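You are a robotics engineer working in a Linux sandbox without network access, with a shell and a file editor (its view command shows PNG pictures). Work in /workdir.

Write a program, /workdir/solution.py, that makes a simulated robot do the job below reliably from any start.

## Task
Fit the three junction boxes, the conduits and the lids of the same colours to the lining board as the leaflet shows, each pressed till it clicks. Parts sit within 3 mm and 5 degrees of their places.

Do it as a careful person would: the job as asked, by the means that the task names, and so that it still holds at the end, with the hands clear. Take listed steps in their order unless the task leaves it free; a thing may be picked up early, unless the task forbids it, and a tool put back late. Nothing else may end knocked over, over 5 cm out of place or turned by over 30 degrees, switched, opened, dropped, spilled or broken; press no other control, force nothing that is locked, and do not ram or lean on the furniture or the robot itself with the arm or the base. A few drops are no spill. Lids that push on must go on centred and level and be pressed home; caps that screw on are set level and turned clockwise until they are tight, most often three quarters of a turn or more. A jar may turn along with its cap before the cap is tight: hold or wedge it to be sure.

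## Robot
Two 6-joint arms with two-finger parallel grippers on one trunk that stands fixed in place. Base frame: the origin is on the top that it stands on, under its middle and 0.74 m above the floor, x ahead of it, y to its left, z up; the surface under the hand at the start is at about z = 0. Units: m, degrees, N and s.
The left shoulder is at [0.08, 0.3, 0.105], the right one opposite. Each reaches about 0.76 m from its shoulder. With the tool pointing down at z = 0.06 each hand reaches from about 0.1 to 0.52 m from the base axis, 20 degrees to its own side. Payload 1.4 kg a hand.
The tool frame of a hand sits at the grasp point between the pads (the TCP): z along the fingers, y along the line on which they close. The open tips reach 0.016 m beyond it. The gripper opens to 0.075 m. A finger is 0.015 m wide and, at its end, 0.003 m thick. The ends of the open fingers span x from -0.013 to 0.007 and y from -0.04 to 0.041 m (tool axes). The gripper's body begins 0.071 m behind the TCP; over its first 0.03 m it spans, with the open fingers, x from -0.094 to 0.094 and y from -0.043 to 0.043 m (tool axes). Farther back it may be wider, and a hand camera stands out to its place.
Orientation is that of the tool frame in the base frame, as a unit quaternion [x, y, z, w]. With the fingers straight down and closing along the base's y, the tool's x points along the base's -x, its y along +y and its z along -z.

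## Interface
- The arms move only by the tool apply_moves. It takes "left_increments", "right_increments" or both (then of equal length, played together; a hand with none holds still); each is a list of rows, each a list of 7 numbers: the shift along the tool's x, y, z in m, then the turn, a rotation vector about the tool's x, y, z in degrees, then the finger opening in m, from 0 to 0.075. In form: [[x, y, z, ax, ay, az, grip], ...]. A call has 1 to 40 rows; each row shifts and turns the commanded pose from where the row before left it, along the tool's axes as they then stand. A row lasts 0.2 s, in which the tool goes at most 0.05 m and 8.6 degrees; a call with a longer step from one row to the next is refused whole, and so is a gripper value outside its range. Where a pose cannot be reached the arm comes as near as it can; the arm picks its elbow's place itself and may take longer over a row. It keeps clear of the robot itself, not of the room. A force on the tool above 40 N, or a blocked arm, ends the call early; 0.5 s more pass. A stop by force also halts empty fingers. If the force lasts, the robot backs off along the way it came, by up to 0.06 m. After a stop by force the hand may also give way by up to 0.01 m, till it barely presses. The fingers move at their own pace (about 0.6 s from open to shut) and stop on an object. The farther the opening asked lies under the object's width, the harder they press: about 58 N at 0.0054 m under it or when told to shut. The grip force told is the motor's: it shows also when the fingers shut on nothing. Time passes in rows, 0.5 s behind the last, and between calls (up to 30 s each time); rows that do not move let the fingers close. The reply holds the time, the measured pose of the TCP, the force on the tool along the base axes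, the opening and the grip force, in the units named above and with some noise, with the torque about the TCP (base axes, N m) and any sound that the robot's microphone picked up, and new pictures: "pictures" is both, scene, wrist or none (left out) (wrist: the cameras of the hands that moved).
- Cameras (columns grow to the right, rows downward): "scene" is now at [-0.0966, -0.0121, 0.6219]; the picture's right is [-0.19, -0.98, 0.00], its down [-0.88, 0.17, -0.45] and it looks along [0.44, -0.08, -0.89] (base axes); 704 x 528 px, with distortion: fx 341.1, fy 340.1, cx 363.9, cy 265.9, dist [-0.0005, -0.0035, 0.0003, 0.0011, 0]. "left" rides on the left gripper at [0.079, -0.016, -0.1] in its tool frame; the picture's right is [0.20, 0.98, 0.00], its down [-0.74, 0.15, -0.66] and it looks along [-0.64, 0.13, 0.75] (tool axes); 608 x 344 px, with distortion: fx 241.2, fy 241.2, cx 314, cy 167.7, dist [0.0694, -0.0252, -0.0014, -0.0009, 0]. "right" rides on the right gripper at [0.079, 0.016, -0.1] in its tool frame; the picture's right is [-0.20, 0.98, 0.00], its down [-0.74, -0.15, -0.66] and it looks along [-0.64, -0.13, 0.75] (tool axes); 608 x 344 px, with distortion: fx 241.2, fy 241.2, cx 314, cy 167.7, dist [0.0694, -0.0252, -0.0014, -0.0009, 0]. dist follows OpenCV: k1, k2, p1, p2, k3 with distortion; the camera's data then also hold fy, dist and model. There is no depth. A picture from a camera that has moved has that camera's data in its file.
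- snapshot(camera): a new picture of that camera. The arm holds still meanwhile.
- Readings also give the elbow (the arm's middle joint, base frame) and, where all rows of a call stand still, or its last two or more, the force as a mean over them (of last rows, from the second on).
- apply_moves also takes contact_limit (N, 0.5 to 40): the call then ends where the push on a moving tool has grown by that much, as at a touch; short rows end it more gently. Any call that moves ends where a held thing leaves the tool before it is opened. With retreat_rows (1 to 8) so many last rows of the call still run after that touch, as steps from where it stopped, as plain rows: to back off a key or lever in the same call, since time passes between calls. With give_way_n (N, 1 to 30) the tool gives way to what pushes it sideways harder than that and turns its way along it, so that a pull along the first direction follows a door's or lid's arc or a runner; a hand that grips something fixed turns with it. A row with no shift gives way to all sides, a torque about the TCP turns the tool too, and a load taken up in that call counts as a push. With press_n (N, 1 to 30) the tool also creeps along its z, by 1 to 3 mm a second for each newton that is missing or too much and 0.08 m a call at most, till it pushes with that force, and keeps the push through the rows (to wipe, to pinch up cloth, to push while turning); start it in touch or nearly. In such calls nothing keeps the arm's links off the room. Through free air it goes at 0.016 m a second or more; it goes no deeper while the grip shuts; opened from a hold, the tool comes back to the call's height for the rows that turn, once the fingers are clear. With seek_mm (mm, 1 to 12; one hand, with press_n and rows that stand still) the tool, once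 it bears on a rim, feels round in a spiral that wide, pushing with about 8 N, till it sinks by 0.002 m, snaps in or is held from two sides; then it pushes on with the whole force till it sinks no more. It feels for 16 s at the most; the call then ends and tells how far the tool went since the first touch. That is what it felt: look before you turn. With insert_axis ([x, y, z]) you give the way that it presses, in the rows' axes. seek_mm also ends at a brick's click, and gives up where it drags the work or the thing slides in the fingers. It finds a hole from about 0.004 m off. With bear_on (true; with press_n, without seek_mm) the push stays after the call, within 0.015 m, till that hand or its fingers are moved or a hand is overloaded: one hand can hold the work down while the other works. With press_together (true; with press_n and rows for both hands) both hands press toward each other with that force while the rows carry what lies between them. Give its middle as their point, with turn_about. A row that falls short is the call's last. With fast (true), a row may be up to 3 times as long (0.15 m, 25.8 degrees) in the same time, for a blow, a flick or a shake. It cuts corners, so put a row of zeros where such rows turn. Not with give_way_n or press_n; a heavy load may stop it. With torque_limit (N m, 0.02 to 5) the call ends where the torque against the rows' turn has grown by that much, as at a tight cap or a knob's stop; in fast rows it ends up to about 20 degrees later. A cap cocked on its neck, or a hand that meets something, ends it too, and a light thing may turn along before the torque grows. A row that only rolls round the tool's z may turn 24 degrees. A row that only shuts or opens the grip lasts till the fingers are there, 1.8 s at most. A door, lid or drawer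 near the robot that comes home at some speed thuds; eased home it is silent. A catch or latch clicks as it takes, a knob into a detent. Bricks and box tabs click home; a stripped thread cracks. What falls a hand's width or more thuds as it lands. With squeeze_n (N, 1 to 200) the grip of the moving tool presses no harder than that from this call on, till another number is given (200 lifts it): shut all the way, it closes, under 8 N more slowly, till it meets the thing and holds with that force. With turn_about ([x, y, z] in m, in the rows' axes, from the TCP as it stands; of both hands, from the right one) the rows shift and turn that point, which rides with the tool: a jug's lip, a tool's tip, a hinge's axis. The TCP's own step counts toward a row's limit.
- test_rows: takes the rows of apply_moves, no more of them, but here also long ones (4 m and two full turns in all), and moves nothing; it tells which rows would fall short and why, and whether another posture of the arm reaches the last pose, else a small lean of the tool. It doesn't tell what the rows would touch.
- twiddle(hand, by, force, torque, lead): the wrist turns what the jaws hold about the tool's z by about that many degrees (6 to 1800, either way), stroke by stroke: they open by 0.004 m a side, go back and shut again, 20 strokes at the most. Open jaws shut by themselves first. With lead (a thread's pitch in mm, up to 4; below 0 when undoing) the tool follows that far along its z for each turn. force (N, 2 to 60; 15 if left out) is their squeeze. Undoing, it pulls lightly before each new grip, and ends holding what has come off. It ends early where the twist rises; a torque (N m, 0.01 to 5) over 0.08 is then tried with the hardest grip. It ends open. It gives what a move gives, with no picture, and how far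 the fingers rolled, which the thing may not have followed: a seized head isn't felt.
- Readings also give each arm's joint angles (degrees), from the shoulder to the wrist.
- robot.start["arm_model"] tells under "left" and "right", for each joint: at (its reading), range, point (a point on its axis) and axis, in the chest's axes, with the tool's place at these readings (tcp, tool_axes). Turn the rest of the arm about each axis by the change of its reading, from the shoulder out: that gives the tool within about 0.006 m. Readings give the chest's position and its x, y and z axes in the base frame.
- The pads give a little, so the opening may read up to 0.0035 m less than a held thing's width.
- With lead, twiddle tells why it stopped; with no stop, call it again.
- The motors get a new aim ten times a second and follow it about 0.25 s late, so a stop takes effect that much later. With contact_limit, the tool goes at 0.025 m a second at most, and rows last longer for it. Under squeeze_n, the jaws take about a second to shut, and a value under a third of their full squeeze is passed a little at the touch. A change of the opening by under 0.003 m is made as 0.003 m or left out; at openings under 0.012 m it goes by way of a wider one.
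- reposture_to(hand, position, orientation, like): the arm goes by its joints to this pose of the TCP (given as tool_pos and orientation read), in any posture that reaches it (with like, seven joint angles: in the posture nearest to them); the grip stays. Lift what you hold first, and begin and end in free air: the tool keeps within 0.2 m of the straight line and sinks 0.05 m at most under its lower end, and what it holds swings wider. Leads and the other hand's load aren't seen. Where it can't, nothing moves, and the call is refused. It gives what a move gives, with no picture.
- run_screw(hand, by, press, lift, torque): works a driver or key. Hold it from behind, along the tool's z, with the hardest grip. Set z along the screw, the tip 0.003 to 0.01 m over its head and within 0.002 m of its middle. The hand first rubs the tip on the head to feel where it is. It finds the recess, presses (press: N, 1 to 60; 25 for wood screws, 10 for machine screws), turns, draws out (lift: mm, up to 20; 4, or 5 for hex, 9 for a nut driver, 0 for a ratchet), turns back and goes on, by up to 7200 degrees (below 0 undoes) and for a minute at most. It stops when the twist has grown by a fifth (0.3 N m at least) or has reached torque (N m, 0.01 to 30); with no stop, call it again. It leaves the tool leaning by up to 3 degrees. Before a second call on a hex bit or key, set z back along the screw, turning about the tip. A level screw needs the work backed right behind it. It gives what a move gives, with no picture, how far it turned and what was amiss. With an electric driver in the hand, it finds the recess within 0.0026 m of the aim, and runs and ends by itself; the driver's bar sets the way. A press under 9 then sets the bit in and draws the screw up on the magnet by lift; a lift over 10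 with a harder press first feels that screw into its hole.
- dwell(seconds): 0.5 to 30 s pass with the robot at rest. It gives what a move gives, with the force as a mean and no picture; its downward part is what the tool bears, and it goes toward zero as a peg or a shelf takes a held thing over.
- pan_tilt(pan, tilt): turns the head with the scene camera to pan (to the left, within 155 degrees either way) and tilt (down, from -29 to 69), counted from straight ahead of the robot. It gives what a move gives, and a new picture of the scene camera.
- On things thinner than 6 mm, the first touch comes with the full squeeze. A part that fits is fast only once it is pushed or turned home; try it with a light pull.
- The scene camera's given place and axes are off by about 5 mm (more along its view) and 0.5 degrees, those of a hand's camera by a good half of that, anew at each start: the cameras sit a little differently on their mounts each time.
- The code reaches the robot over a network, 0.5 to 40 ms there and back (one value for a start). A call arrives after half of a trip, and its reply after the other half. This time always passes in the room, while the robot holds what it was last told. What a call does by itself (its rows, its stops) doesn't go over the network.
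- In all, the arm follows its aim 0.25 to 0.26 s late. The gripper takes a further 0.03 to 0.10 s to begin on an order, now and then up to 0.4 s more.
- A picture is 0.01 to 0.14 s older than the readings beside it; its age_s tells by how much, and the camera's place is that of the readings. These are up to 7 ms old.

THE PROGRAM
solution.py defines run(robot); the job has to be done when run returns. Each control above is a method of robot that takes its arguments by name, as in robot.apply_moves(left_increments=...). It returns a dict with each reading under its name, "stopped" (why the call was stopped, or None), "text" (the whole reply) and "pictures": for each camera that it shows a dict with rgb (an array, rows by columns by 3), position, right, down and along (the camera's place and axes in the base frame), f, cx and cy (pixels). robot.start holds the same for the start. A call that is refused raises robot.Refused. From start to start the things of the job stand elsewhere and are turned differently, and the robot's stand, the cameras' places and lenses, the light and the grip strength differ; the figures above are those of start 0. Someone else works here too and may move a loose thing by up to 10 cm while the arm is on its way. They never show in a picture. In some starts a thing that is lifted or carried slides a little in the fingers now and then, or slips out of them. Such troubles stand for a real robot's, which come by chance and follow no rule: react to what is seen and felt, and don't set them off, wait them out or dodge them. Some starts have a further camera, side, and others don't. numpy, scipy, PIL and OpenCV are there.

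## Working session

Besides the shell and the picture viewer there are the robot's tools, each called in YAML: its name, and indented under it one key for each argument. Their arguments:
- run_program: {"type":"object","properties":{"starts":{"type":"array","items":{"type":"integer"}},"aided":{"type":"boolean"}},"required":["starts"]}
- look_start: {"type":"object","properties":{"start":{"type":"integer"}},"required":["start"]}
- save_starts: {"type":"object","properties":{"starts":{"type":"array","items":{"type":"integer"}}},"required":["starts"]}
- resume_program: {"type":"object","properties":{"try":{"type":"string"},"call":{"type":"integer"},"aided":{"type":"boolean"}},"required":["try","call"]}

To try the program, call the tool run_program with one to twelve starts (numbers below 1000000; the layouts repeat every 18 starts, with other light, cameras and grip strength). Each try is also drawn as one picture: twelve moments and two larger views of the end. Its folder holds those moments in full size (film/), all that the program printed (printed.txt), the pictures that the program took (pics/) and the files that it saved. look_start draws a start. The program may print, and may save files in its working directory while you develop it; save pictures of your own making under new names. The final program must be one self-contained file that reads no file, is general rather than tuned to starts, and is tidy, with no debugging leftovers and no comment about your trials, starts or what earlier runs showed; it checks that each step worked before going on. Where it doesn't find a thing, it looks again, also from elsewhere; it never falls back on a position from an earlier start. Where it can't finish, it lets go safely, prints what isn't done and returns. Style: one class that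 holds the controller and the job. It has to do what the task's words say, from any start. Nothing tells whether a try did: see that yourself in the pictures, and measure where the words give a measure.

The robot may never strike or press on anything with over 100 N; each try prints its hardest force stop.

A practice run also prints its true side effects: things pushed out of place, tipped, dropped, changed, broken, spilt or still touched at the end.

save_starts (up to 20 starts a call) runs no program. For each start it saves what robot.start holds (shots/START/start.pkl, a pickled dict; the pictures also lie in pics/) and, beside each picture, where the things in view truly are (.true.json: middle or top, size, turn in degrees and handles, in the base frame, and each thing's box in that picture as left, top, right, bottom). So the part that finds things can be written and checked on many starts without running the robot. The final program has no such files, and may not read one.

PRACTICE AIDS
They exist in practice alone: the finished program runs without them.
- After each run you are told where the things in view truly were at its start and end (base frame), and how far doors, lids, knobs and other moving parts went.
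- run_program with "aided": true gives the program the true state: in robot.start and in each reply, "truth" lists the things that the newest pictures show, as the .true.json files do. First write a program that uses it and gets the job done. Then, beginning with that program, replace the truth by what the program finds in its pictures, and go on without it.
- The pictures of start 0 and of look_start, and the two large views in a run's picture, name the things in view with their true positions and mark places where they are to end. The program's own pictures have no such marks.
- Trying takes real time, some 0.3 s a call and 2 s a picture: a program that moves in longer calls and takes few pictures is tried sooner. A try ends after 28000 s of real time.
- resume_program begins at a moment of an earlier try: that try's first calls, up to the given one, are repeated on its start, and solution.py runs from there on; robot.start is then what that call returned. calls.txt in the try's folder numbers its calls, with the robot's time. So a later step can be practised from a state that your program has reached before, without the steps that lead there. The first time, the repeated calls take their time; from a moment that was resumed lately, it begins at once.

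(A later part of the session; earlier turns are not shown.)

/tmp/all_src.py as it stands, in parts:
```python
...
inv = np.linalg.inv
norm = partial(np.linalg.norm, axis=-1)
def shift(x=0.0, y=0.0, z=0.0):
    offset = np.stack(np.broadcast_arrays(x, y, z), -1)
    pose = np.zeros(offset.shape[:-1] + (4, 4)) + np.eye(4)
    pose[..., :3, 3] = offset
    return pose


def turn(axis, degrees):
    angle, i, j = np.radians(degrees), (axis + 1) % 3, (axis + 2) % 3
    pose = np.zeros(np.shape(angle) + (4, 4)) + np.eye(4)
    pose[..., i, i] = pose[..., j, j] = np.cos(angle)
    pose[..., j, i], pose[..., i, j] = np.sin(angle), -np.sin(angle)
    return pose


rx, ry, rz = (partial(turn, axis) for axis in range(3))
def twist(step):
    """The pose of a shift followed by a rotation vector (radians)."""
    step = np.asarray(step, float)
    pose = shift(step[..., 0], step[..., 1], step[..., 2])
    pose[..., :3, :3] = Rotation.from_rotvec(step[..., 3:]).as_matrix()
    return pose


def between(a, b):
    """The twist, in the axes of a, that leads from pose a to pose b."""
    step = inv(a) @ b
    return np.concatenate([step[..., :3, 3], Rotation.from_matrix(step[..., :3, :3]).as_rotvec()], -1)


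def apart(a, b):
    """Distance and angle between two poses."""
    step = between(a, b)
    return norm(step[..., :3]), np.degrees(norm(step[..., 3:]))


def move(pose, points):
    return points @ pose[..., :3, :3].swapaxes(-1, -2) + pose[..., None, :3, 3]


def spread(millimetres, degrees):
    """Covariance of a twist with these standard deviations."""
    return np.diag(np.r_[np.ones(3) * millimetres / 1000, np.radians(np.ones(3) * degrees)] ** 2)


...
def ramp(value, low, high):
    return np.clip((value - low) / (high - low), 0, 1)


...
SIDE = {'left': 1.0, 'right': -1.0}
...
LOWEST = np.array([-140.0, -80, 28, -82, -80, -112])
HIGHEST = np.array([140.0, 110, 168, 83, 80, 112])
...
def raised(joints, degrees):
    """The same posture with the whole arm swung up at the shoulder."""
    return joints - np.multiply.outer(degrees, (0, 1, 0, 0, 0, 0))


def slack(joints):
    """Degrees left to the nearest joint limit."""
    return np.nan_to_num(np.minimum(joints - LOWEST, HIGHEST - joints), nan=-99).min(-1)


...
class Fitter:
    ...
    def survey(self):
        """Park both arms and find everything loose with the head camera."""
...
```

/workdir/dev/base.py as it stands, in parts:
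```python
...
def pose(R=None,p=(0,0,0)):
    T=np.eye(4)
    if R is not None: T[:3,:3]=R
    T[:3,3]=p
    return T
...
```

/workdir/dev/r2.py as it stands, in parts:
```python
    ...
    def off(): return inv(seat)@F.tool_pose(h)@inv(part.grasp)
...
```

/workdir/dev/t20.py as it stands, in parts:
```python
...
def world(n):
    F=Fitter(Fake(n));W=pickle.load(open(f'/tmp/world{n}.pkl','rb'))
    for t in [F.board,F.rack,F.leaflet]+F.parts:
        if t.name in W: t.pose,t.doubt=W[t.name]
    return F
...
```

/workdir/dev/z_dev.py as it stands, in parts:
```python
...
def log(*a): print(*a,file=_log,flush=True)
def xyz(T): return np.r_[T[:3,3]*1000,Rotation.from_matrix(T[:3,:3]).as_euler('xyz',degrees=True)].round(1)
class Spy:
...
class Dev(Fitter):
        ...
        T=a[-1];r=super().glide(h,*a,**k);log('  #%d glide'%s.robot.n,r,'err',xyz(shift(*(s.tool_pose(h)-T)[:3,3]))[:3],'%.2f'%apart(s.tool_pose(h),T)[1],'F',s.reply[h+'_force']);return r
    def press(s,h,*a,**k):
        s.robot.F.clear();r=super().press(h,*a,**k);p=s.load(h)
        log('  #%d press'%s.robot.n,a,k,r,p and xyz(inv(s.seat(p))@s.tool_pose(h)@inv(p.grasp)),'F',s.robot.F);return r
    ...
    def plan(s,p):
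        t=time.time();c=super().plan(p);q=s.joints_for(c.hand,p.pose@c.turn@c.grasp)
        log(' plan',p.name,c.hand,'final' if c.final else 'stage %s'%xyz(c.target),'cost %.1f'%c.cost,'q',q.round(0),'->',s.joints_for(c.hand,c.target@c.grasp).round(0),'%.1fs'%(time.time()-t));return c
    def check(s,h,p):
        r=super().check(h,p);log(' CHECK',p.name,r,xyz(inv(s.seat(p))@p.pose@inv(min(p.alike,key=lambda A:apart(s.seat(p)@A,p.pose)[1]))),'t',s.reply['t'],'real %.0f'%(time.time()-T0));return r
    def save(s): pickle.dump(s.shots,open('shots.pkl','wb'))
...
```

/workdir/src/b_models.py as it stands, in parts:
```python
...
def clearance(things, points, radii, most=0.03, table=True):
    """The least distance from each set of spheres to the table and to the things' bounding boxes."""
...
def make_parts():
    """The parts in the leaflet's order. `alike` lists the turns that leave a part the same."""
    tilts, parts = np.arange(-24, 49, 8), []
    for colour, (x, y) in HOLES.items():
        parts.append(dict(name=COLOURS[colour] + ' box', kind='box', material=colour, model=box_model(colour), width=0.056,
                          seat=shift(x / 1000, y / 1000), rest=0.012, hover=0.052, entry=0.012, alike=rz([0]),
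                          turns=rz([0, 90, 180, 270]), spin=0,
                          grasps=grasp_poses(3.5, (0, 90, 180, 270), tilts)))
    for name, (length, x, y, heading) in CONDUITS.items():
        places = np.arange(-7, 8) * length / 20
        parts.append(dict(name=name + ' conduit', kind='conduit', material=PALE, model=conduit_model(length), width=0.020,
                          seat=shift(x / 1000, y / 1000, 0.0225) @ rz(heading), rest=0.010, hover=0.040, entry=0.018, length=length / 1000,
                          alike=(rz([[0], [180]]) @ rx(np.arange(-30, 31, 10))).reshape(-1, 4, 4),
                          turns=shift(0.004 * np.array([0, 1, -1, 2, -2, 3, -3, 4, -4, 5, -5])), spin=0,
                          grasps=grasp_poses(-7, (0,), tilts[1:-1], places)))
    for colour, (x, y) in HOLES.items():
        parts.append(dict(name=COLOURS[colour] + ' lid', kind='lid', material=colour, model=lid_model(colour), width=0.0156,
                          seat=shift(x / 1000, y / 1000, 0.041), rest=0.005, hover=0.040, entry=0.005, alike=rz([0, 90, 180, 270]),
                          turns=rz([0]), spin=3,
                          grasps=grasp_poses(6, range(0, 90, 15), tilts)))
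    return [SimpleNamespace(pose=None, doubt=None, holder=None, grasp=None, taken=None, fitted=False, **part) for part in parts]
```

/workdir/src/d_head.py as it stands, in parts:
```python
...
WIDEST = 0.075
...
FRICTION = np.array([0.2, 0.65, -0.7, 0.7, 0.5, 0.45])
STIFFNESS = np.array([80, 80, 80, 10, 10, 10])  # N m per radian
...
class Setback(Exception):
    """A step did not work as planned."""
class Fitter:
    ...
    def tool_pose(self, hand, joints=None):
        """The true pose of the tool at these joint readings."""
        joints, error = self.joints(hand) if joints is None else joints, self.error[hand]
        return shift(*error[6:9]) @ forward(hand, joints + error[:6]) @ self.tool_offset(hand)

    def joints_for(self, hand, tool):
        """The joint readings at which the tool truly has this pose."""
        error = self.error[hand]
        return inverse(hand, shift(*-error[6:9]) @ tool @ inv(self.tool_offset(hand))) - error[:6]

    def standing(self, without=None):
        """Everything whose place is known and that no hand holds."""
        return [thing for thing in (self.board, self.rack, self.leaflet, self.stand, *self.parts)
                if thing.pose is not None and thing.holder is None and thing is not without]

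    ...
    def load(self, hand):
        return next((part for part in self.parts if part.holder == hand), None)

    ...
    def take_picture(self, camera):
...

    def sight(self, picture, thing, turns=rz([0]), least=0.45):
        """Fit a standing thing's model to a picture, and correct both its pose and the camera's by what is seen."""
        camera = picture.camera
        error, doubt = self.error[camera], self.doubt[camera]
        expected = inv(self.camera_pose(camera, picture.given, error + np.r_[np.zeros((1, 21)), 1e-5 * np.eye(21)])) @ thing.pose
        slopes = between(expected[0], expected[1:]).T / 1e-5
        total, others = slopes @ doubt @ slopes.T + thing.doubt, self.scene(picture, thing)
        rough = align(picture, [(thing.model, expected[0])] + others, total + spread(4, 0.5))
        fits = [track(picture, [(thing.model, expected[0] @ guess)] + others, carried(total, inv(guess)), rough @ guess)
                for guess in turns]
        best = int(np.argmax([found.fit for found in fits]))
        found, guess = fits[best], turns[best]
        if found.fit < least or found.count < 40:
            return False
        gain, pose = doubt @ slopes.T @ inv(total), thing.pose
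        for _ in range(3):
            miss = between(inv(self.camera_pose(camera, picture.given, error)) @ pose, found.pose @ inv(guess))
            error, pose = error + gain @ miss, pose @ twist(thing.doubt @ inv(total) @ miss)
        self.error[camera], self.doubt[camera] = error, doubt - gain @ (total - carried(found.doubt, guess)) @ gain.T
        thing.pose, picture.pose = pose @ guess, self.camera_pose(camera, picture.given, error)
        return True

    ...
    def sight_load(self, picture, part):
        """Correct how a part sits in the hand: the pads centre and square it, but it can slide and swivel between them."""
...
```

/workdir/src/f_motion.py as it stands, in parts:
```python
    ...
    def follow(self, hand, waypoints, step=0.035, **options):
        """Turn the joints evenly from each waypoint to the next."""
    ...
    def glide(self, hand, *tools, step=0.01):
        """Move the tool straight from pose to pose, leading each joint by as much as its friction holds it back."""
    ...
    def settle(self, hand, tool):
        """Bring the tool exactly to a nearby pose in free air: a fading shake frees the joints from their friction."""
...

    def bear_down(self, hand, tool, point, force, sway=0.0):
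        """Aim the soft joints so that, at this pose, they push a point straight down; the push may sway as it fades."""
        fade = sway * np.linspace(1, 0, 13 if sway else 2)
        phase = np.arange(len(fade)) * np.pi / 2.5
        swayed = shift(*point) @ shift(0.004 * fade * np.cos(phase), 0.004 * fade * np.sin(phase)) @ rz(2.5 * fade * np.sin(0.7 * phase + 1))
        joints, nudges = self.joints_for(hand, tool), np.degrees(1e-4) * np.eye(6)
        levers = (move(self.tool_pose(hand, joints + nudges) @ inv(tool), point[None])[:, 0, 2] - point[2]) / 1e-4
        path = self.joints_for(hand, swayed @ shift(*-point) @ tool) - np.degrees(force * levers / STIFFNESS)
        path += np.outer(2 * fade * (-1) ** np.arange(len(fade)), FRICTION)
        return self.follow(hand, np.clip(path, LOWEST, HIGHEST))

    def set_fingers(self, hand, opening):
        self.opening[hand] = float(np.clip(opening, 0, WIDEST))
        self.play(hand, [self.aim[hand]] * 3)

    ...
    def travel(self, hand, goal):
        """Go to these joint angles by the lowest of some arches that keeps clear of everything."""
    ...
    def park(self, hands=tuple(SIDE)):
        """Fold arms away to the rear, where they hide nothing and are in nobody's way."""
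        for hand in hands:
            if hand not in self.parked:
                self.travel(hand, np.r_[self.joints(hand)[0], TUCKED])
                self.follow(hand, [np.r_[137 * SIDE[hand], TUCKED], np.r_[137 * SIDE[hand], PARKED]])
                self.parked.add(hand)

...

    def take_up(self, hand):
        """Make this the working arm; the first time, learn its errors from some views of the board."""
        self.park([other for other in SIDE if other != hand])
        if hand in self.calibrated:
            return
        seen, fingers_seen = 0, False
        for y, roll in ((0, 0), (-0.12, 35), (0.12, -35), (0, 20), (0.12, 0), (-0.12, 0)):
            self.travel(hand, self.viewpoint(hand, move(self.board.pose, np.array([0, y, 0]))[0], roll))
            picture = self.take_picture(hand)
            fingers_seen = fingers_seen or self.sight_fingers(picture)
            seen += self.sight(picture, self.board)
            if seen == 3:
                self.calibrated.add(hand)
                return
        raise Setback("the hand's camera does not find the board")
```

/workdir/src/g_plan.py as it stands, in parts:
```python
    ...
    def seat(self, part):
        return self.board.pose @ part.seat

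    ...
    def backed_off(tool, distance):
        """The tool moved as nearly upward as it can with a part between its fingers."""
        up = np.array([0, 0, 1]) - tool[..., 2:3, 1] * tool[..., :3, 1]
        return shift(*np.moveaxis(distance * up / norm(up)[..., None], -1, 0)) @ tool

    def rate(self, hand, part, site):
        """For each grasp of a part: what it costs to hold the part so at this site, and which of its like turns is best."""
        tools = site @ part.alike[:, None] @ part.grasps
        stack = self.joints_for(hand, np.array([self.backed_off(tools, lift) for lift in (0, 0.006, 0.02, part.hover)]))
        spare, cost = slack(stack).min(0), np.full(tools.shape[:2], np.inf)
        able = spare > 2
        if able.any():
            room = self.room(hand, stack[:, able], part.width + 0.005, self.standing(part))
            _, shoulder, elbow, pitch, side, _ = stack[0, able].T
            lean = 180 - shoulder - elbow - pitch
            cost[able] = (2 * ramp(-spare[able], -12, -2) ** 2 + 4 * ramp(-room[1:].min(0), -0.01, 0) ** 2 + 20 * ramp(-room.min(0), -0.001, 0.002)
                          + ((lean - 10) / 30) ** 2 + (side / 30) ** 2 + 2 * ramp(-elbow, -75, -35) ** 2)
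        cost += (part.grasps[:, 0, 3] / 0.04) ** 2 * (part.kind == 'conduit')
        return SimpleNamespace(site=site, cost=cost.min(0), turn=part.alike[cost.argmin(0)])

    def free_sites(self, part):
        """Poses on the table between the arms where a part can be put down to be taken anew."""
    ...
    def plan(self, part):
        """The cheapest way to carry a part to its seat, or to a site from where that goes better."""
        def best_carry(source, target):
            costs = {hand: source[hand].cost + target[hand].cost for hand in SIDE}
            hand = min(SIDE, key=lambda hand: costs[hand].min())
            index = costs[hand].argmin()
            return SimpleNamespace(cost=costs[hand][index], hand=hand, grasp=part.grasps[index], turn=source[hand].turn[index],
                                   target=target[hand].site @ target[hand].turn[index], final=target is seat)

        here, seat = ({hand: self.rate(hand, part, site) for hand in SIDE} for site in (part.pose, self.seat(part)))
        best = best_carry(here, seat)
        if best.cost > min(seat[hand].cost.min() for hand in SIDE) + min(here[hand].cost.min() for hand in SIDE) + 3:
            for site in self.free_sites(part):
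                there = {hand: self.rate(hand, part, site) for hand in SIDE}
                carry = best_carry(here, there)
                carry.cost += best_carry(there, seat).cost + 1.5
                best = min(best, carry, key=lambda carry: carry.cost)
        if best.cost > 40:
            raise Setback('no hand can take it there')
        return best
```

```bash
cd /workdir && python3 - <<'E'
p='src/f_motion.py';s=open(p).read()
a=s.index("    def bear_down(");b=s.index("    def set_fingers(")
s=s[:a]+'''    def bear_down(self, hand, tools, point, force, shake=0.0):
        """Aim the soft joints so that, along these poses, they push a point straight down; a shake overcomes their friction."""
        path, nudges = self.joints_for(hand, tools), np.degrees(1e-4) * np.eye(6)
        levers = (move(self.tool_pose(hand, path[-1] + nudges) @ inv(tools[-1]), point[None])[:, 0, 2] - point[2]) / 1e-4
        path += np.outer(shake * (-1) ** np.arange(len(path)), FRICTION) - np.degrees(force * levers / STIFFNESS)
        return self.follow(hand, np.clip(path, LOWEST, HIGHEST))

'''+s[b:]
a=s.index("    def take_up(")
s=s[:a]+'''    def end_view(self, hand, part, tool):
        """Joint angles near a grasp from which the camera looks steeply down on one end of a conduit."""
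        slide, lift, lean, roll = (axis.ravel() for axis in np.meshgrid(
            np.linspace(-0.6, 0.6, 13) * part.length, (0.055, 0.08), np.arange(-30, 31, 10), (0, -40, 40, -80, 80)))
        tools = part.pose @ shift(slide, 0, lift) @ inv(part.pose) @ tool @ ry(lean) @ rz(roll)
        joints = self.joints_for(hand, tools)
        able = slack(joints) > 3
        joints, cameras = joints[able], tools[able] @ inv(self.fingers[hand])
        ends = move(part.pose, np.array([(-0.5, 0, 0), (0.5, 0, 0)]) * part.length)
        seen, sight_lines = move(inv(cameras), ends), cameras[:, None, :3, 3] - ends
        x, y = seen[..., 0] / seen[..., 2], seen[..., 1] / seen[..., 2]
        along = ends[:, None] + np.linspace(0.08, 0.7, 8)[:, None] * sight_lines[:, :, None]
        hidden = ramp(-clearance(self.standing(part), along, 0), -0.006, 0)
        cost = (ramp(abs(x), 0.7, 1.1) + ramp(abs(y + 0.35), 0.15, 0.35) + hidden) * 3 + norm(sight_lines[..., :2]) / sight_lines[..., 2]
        cost = cost.min(1) + norm(joints - self.joints_for(hand, tool)) / 100
        cost += 20 * ramp(-self.room(hand, joints, WIDEST, self.standing()), -0.015, 0)
        return joints[cost.argmin()]

'''+s[a:]
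open(p,'w').write(s)

p='src/b_models.py';s=open(p).read()
s=s.replace("turns=rz([0, 90, 180, 270]), spin=0,","turns=rz([0, 90, 180, 270]), spin=0, sway=(0.007, 0.007), clicks=1,")
s=s.replace("entry=0.018, length","entry=0.0285, length")
s=s.replace("4, -4, 5, -5])), spin=0,","4, -4, 5, -5])), spin=0,\n                          sway=(0.005 + length / 40000, 0.003), clicks=2,")
s=s.replace("turns=rz([0]), spin=3,","turns=rz([0]), spin=3, sway=(0.005, 0.005), clicks=1,")
open(p,'w').write(s)
p='src/d_head.py';s=open(p).read()
s=s.replace("least=0.45):","least=0.4):")
open(p,'w').write(s)
E
cat > src/h_handle.py <<'E'
    # ------------------------------------------------------------ handling

    def held_pose(self, part):
        return self.tool_pose(part.holder) @ inv(part.grasp)

    def opening_for(self, hand, part, tool):
        """An opening that leaves the fingers as far from the part as from its neighbours."""
        joints = self.joints_for(hand, np.array([self.backed_off(tool, lift) for lift in (0.006, 0.02, part.hover)]))
        room = self.room(hand, joints, part.width, self.standing(part)).min()
        return part.width + np.clip(np.nan_to_num(room), 0.005, 0.018)

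    def inspect(self, hand, part, joints, turns):
        """Look at a loose part with the hand's camera."""
        self.travel(hand, joints)
        if not self.sight(self.take_picture(hand), part, turns):
            raise Setback('it is not where it was seen')

    def approach(self, part):
        """Hover over a part with the hand that suits it, and measure its pose; returns the plan for carrying it."""
        carry, conduit = self.plan(part), part.kind == 'conduit'
        for _ in range(3):
            hand, tool = carry.hand, part.pose @ carry.turn @ carry.grasp
            self.take_up(hand)
            self.opening[hand] = WIDEST
            view = self.end_view(hand, part, tool) if conduit else raised(self.joints_for(hand, self.backed_off(tool, part.hover)), 6)
            self.inspect(hand, part, view, part.turns)
            carry = self.plan(part)
            if carry.hand == hand:
                break
        else:
            raise Setback('neither hand suits it')
        if conduit:
            part.doubt = np.minimum(part.doubt, spread((0.5, 6, 2), 3))
        tool = part.pose @ carry.turn @ carry.grasp
        self.opening[hand] = self.opening_for(hand, part, tool)
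        self.inspect(hand, part, self.joints_for(hand, self.backed_off(tool, part.hover)), part.turns[:1] if conduit else part.turns)
        return carry

    def pick_up(self, part, carry):
        hand, tool = carry.hand, part.pose @ carry.turn @ carry.grasp
        self.settle(hand, self.backed_off(tool, part.hover))
        self.glide(hand, tool)
        if apart(self.tool_pose(hand), tool)[0] > 0.009:
            raise Setback('the fingers met something')
        self.set_fingers(hand, 0)
        if not self.holds(hand, part):
            raise Setback('the fingers missed it')
        part.holder = hand
        part.grasp = part.taken = carry.grasp @ twist(between(tool, self.tool_pose(hand)) * (1, 0, 1, 0, 1, 0))
        self.glide(hand, shift(z=0.8 * part.hover) @ self.tool_pose(hand))

    def holds(self, hand, part):
        return abs(self.reply[hand + '_finger_gap'] - part.width + 0.001) < 0.004

    def look_at_load(self, hand, part):
        picture = self.take_picture(hand)
        if not self.holds(hand, part) or not self.sight_load(picture, part):
            raise Setback('it is not seen in the hand')
        return picture

    def line_up(self, hand, part, pose):
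        """Bring a held part exactly to a pose over the board, looking at both."""
        for _ in range(4):
            self.sight(self.look_at_load(hand, part), self.board)
            miss = between(pose, self.held_pose(part))
            if norm(miss[:2]) < 0.0012 and abs(miss[2]) < 0.004 and np.degrees(norm(miss[3:])) < 1:
                return
            self.settle(hand, pose @ part.grasp)

    def feel_in(self, hand, part, seat, reach):
        """Lower a part onto the rim of its seat and circle under a light push, so that it drops in."""
        time, phase = np.linspace(0, 1, 22), np.arange(22) * 2 * np.pi / 7
        swell = np.minimum(np.minimum(1, 0.3 + 2 * time), 4 * (1 - time))
        x, y = reach * swell * np.array(part.sway)[:, None] * (np.cos(phase), np.sin(phase))
        heights = np.linspace(part.entry, min(part.entry, 0.01), len(time)) - 0.002
        self.glide(hand, shift(z=part.entry - 0.001) @ seat @ part.grasp, step=0.004)
        self.bear_down(hand, seat @ shift(x, y, heights) @ rz(2 * swell * np.sin(0.7 * phase)) @ part.grasp, seat[:3, 3], 3, 1.2 * swell)

    def press(self, hand, part, seat):
        """Push a part down harder and harder till it clicks, then ease off. False if it does not go home."""
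        tools, snaps = np.array([seat @ part.grasp] * 6), self.snaps
        for force in (8, 12, 16, 20, 25, 30):
            went = self.bear_down(hand, tools, seat[:3, 3], force, np.linspace(1, 0, 6))
            if not went or self.snaps >= snaps + part.clicks or (inv(seat) @ self.held_pose(part))[2, 3] > 0.005:
                break
        self.bear_down(hand, tools[:3], seat[:3, 3], 1)
        return self.snaps > snaps

    def let_go(self, hand, part):
        tool = self.tool_pose(hand)
        part.pose, part.holder = self.held_pose(part), None
        self.set_fingers(hand, self.opening_for(hand, part, tool))
        self.glide(hand, self.backed_off(self.tool_pose(hand), part.hover))

    def set_down(self, hand, part, site):
        self.travel(hand, self.joints_for(hand, shift(z=0.03) @ site @ part.grasp))
        self.sight_load(self.take_picture(hand), part)
        self.settle(hand, shift(z=0.012) @ site @ part.grasp)
        self.glide(hand, shift(z=-0.004) @ site @ part.grasp, step=0.004)
        self.let_go(hand, part)
        part.pose = site

    def insert(self, hand, part, seat):
        self.travel(hand, self.joints_for(hand, shift(z=part.entry + 0.025) @ seat @ part.grasp))
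        for reach in (1, 1.4, 1.8):
            self.line_up(hand, part, shift(z=part.entry + 0.008) @ seat)
            self.feel_in(hand, part, seat, reach)
            if self.press(hand, part, seat):
                self.let_go(hand, part)
                return
            self.glide(hand, shift(z=part.entry + 0.012) @ self.tool_pose(hand))
        raise Setback('it does not click home')

    def check(self, hand, part):
        picture = self.take_picture(hand)
        self.sight(picture, self.board)
        part.doubt = spread(3, 3)
        self.sight(picture, part)
        part.fitted = True

    def fit(self, part):
        """Carry a part to its seat, by way of the table if it has to be taken anew, and press it home."""
        for _ in range(4):
            carry = self.approach(part)
            self.pick_up(part, carry)
            if carry.final:
                self.insert(carry.hand, part, carry.target)
                self.check(carry.hand, part)
                return
            self.set_down(carry.hand, part, carry.target)
        raise Setback('no grasp takes it to its seat')

    # ------------------------------------------------------------ the whole job

    def free_hands(self):
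        """Put down whatever is held and draw the hands up."""
        for hand in set(SIDE) - self.parked:
            part = self.load(hand)
            if part is not None and self.holds(hand, part):
                options = [(self.rate(hand, part, site, part.grasp[None])) for site in self.free_sites(part)]
                best = min(options, key=lambda option: option.cost[0])
                self.set_down(hand, part, best.site @ best.turn[0])
                continue
            if part is not None:
                part.holder = None
            self.set_fingers(hand, max(self.opening[hand], self.reply[hand + '_finger_gap'] + 0.01))
            self.glide(hand, self.backed_off(self.tool_pose(hand), 0.04))

    def work(self):
        for part in self.parts:
            for _ in range(5):
                try:
                    if part.pose is None:
                        self.survey()
                    if part.pose is None:
                        raise Setback('it is not to be seen')
                    self.fit(part)
                    break
                except Setback as setback:
                    self.note(part, setback)
                    self.free_hands()
                    part.pose = None
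        self.park()
E
python3 - <<'E'
p='/workdir/src/g_plan.py';s=open(p).read()
s=s.replace('''    def rate(self, hand, part, site):''','''    def rate(self, hand, part, site, grasps):''')
s=s.replace("tools = site @ part.alike[:, None] @ part.grasps","tools = site @ part.alike[:, None] @ grasps").replace("cost += (part.grasps[:, 0, 3]","cost += (grasps[:, 0, 3]")
s=s.replace("self.rate(hand, part, site) for","self.rate(hand, part, site, part.grasps) for")
open(p,'w').write(s)
p='/workdir/dev/z_dev.py';s=open(p).read()
a=s.index("    def press(s");b=s.index("    def set_fingers(s")
s=s[:a]+'''    def off(s,p,T=None):
        T=s.held_pose(p) if T is None else T
        return xyz(inv(s.seat(p))@T@inv(min(p.alike,key=lambda A:apart(s.seat(p)@A,T)[1])))
    def bear_down(s,h,tools,point,force,shake=0.0):
        n=s.snaps;r=super().bear_down(h,tools,point,force,shake);p=s.load(h)
        log('  #%d bear'%s.robot.n,force,r,'snaps',s.snaps-n,p and s.off(p),'F',s.reply[h+'_force']);return r
    def note(s,p,e): log('SETBACK #%d'%s.robot.n,p.name,e);print('SETBACK #%d'%s.robot.n,p.name,e)
    def end_view(s,h,p,T):
        q=super().end_view(h,p,T);log('  end view',(q-s.joints_for(h,T)).round(0));return q
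'''+s[b:]
s=s.replace("log(' CHECK',p.name,r,xyz(inv(s.seat(p))@p.pose@inv(min(p.alike,key=lambda A:apart(s.seat(p)@A,p.pose)[1])))","log(' CHECK',p.name,r,s.off(p,p.pose)")
s=s.replace("'heard' not in","'heard' not in")
open(p,'w').write(s)
E
cat > dev/r3.py <<'E'
def run(robot):
    F=Dev(Spy(robot))
    try: F.work()
    finally: F.save()
E
./mk r3 && cd dev && cat > t38.py <<'E'
from t20 import *
for n in eval(sys.argv[1]):
    F=world(n);out=[]
    for part in F.parts[:3]: part.pose=F.seat(part)
    for part in F.parts[3:6]:
        c=F.plan(part);T=part.pose@c.turn@c.grasp;t0=time.time();q=F.end_view(c.hand,part,T)
        cam=F.tool_pose(c.hand,q)@inv(F.fingers[c.hand]);e=move(inv(cam),move(part.pose,np.array([(-0.5, 0, 0), (0.5, 0, 0)]) * part.length))
        out.append('%s x%.0f %s %s %.1fs'%(c.hand[0]+'* '[c.final],c.grasp[0,3]*1000,(q-F.joints_for(c.hand,T)).round().astype(int),(e[:,:2]/e[:,2:]).round(1).tolist(),time.time()-t0));part.pose=F.seat(part)
    print(n,' | '.join(out))
E
ls /tmp/world* | wc -l; OMP_NUM_THREADS=1 python3 t38.py 'range(18,36,2)'
```

```text
18
18 l  x-4 [ -7   4 -17  20  19   6] [[-0.1, 0.0], [0.0, -0.5]] 0.1s | l  x-3 [ 1  0 -9 28  5  0] [[0.0, -0.4], [-0.1, 0.4]] 0.1s | l  x-3 [  0   6 -10  34   0   0] [[0.0, -0.5], [-0.2, 0.7]] 0.1s
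20 l  x-3 [  7   5 -17  19 -19  -8] [[0.0, -0.5], [-0.1, 0.0]] 0.1s | l  x-3 [  0   1 -10  29   3   0] [[0.0, -0.4], [-0.1, 0.4]] 0.1s | l  x-3 [ 4 -1 -4 24 23 -2] [[-0.2, 0.8], [0.0, -0.3]] 0.1s
22 r  x1 [  1   1 -14  16 -10  -1] [[-0.1, -0.5], [0.1, -0.0]] 0.1s | r  x-3 [  1   1 -10  27  10   1] [[-0.1, -0.4], [0.1, 0.5]] 0.1s | l  x-5 [ -5  -2 -11  37 -17   7] [[0.0, -0.4], [-0.2, 0.5]] 0.1s
24 l  x-3 [ -7   4 -16  17  19   8] [[-0.1, 0.1], [0.0, -0.5]] 0.1s | l  x-3 [  1   1 -11  26  11   2] [[-0.0, -0.5], [-0.2, 0.4]] 0.1s | l  x-5 [ 10  -8   0  15   8 -11] [[-0.1, 0.2], [0.1, -0.5]] 0.0s
26 l  x-3 [ -1   4 -17  22   3   1] [[0.0, -0.5], [-0.1, 0.0]] 0.1s | l  x-3 [  1   1 -10  27   8   0] [[0.0, -0.4], [-0.1, 0.4]] 0.1s | l  x-3 [ 6 -8  1 23 10 -3] [[-0.0, -0.4], [-0.2, 0.6]] 0.1s
28 l  x-3 [ -9  14 -19  22  11  10] [[-0.1, 0.1], [0.0, -0.5]] 0.2s | l  x-3 [ 1  1 -9 27  9 -1] [[0.0, -0.4], [-0.1, 0.4]] 0.1s | l  x-3 [ 4 -1 -4 18 27 -3] [[-0.2, 0.8], [-0.0, -0.3]] 0.1s
30 l  x-3 [ -1   4 -16  22   3   1] [[-0.1, 0.0], [0.1, -0.5]] 0.1s | l  x-0 [ -5 -10   5  16  -1 -34] [[-0.1, -0.4], [0.3, 0.5]] 0.2s | l  x-3 [ 3  0 -4 28 18 -1] [[0.0, -0.3], [-0.2, 0.8]] 0.1s
32 l  x-3 [ -1   3 -15  21   3   1] [[-0.1, 0.0], [0.1, -0.5]] 0.2s | l  x-3 [  1   1 -10  28   8   0] [[0.0, -0.4], [-0.1, 0.4]] 0.1s | l  x-3 [ 1 -9  6 23  2 -1] [[0.0, -0.3], [-0.2, 0.6]] 0.1s
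34 l  x-3 [ -2   2 -14  17   9   2] [[-0.1, 0.0], [0.0, -0.5]] 0.1s | l  x8 [ 0  5 -9 34 -6  0] [[0.0, -0.3], [-0.2, 0.6]] 0.3s | l  x-2 [ 5 -2 -4  8 20 -4] [[-0.2, 0.7], [0.0, -0.5]] 0.0s
```

run_program:
  starts: [20,22,26]
  aided: true

```text
start 20: the program ran to its end; ended at 897 s after 410 calls; force stops 0; side effects: none; picture: runs/021_start20/film.png
truly, at the start (base frame, m): junction box middle [0.245, -0.337, 0.027], turned -177.0 degrees; box lid middle [0.304, -0.449, 0.014], turned -119.0 degrees; junction box middle [0.387, -0.268, 0.027], turned -167.0 degrees; box lid middle [0.146, -0.188, 0.014], turned -180.0 degrees; junction box middle [0.299, -0.256, 0.027], turned -87.0 degrees; box lid middle [0.55, -0.429, 0.014], turned 36.0 degrees; long conduit middle [0.365, 0.466, 0.01], turned -20.0 degrees; medium conduit middle [0.36, 0.344, 0.022], turned 0.0 degrees; short conduit middle [0.461, 0.264, 0.01], turned 168.0 degrees; leaflet middle [0.582, -0.079, 0.133], turned -97.0 degrees; insulating tape middle [0.71, 0.5, 0.01], turned -90.0 degrees
truly, at the end (base frame, m): junction box middle [0.255, 0.13, 0.056], turned -90.0 degrees; box lid middle [0.255, 0.13, 0.09], turned 0.0 degrees; junction box middle [0.255, -0.13, 0.056], turned -90.0 degrees; box lid middle [0.255, -0.13, 0.09], turned 180.0 degrees; junction box middle [0.395, -0.13, 0.056], turned -90.0 degrees; box lid middle [0.395, -0.13, 0.09], turned 91.0 degrees; long conduit middle [0.395, 0.034, 0.064], turned -90.0 degrees; medium conduit middle [0.255, 0.0, 0.064], turned -90.0 degrees; short conduit middle [0.325, -0.13, 0.064], turned -89.0 degrees
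SETBACK #191 short conduit it does not click home

start 22: the program crashed; ended at 852 s after 385 calls; force stops 1, the hardest at 40 N; side effects: sb pipe long is still touched; picture: runs/021_start22/film.png
truly, at the start (base frame, m): junction box middle [0.126, -0.618, 0.027], turned -34.0 degrees; box lid middle [0.274, -0.551, 0.014], turned -173.0 degrees; junction box middle [0.394, -0.513, 0.027], turned 66.0 degrees; box lid middle [0.136, -0.499, 0.014], turned 63.0 degrees; junction box middle [0.514, -0.696, 0.027], turned -65.0 degrees; box lid middle [0.585, -0.59, 0.014], turned -117.0 degrees; long conduit middle [0.288, 0.267, 0.01], turned 22.0 degrees; medium conduit middle [0.237, 0.064, 0.016], turned 31.0 degrees; short conduit middle [0.476, -0.134, 0.01], turned -176.0 degrees; insulating tape middle [0.71, 0.3, 0.01], turned -90.0 degrees
truly, at the end (base frame, m): junction box middle [0.255, -0.07, 0.056], turned -90.0 degrees; box lid middle [0.274, -0.551, 0.014], turned -173.0 degrees; junction box middle [0.255, -0.33, 0.056], turned -90.0 degrees; box lid middle [0.136, -0.499, 0.014], turned 63.0 degrees; junction box middle [0.395, -0.33, 0.056], turned -90.0 degrees; box lid middle [0.585, -0.59, 0.014], turned -117.0 degrees; long conduit middle [0.395, -0.166, 0.064], turned -90.0 degrees; medium conduit middle [0.255, -0.2, 0.064], turned 90.0 degrees; short conduit middle [0.111, 0.1, 0.01], turned 179.0 degrees; leaflet middle [0.627, -0.192, 0.133], turned -95.0 degrees
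SETBACK #165 short conduit it is not seen in the hand
SETBACK #189 short conduit it is not where it was seen
SETBACK #207 short conduit it is not where it was seen
SETBACK #225 short conduit it is not where it was seen
SETBACK #269 short conduit it is not seen in the hand
SETBACK #384 long conduit it does not click home
Traceback (most recent call last):
  File "solution.py", line 1219, in work
    self.fit(part)
    ~~~~~~~~^^^^^^
  File "solution.py", line 1189, in fit
    self.insert(carry.hand, part, carry.target)
    ~~~~~~~~~~~^^^^^^^^^^^^^^^^^^^^^^^^^^^^^^^^
  File "solution.py", line 1174, in insert
    raise Setback('it does not click home')
<run_path>.Setback: it does not click home

During handling of the above exception, another exception occurred:

Traceback (most recent call last):
  File "solution.py", line 1298, in run
    try: F.work()
         ~~~~~~^^
  File "solution.py", line 1223, in work
    self.free_hands()
    ~~~~~~~~~~~~~~~^^
  File "solution.py", line 1204, in free_hands
    self.set_down(hand, part, best.site @ best.turn[0])
    ~~~~~~~~~~~~~^^^^^^^^^^^^^^^^^^^^^^^^^^^^^^^^^^^^^^
  File "solution.py", line 1158, in set_down
    self.travel(hand, self.joints_for(hand, shift(z=0.03) @ site @ part.grasp))
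    ~~~~~~~~~~~^^^^^^^^^^^^^^^^^^^^^^^^^^^^^^^^^^^^^^^^^^^^^^^^^^^^^^^^^^^^^^^^
  File "solution.py", line 947, in travel
    raise Setback('the arm was stopped')
<run_path>.Setback: the arm was stopped

start 26: the program ran to its end; ended at 740 s after 345 calls; force stops 0; side effects: none; picture: runs/021_start26/film.png
truly, at the start (base frame, m): junction box middle [0.331, -0.179, 0.027], turned 121.0 degrees; box lid middle [0.526, -0.366, 0.014], turned 19.0 degrees; junction box middle [0.289, -0.35, 0.027], turned -147.0 degrees; box lid middle [0.452, -0.184, 0.014], turned 102.0 degrees; junction box middle [0.118, -0.12, 0.027], turned -140.0 degrees; box lid middle [0.39, -0.329, 0.014], turned -39.0 degrees; long conduit middle [0.36, 0.506, 0.022], turned 0.0 degrees; medium conduit middle [0.36, 0.444, 0.022], turned 0.0 degrees; short conduit middle [0.36, 0.384, 0.022], turned -90.0 degrees; leaflet middle [0.567, 0.132, 0.133], turned -88.0 degrees; insulating tape middle [0.71, 0.6, 0.01], turned -90.0 degrees
truly, at the end (base frame, m): junction box middle [0.255, 0.23, 0.056], turned -90.0 degrees; box lid middle [0.526, -0.366, 0.014], turned 19.0 degrees; junction box middle [0.255, -0.03, 0.056], turned -91.0 degrees; box lid middle [0.255, -0.03, 0.09], turned 180.0 degrees; junction box middle [0.395, -0.03, 0.056], turned -90.0 degrees; box lid middle [0.395, -0.03, 0.09], turned 0.0 degrees; long conduit middle [0.395, 0.134, 0.064], turned -90.0 degrees; medium conduit middle [0.255, 0.1, 0.064], turned -90.0 degrees; short conduit middle [0.325, -0.03, 0.064], turned -90.0 degrees
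SETBACK #232 orange lid it is not where it was seen
SETBACK #248 orange lid it is not where it was seen
SETBACK #264 orange lid it is not where it was seen
SETBACK #280 orange lid it is not where it was seen
SETBACK #296 orange lid it is not where it was seen
```

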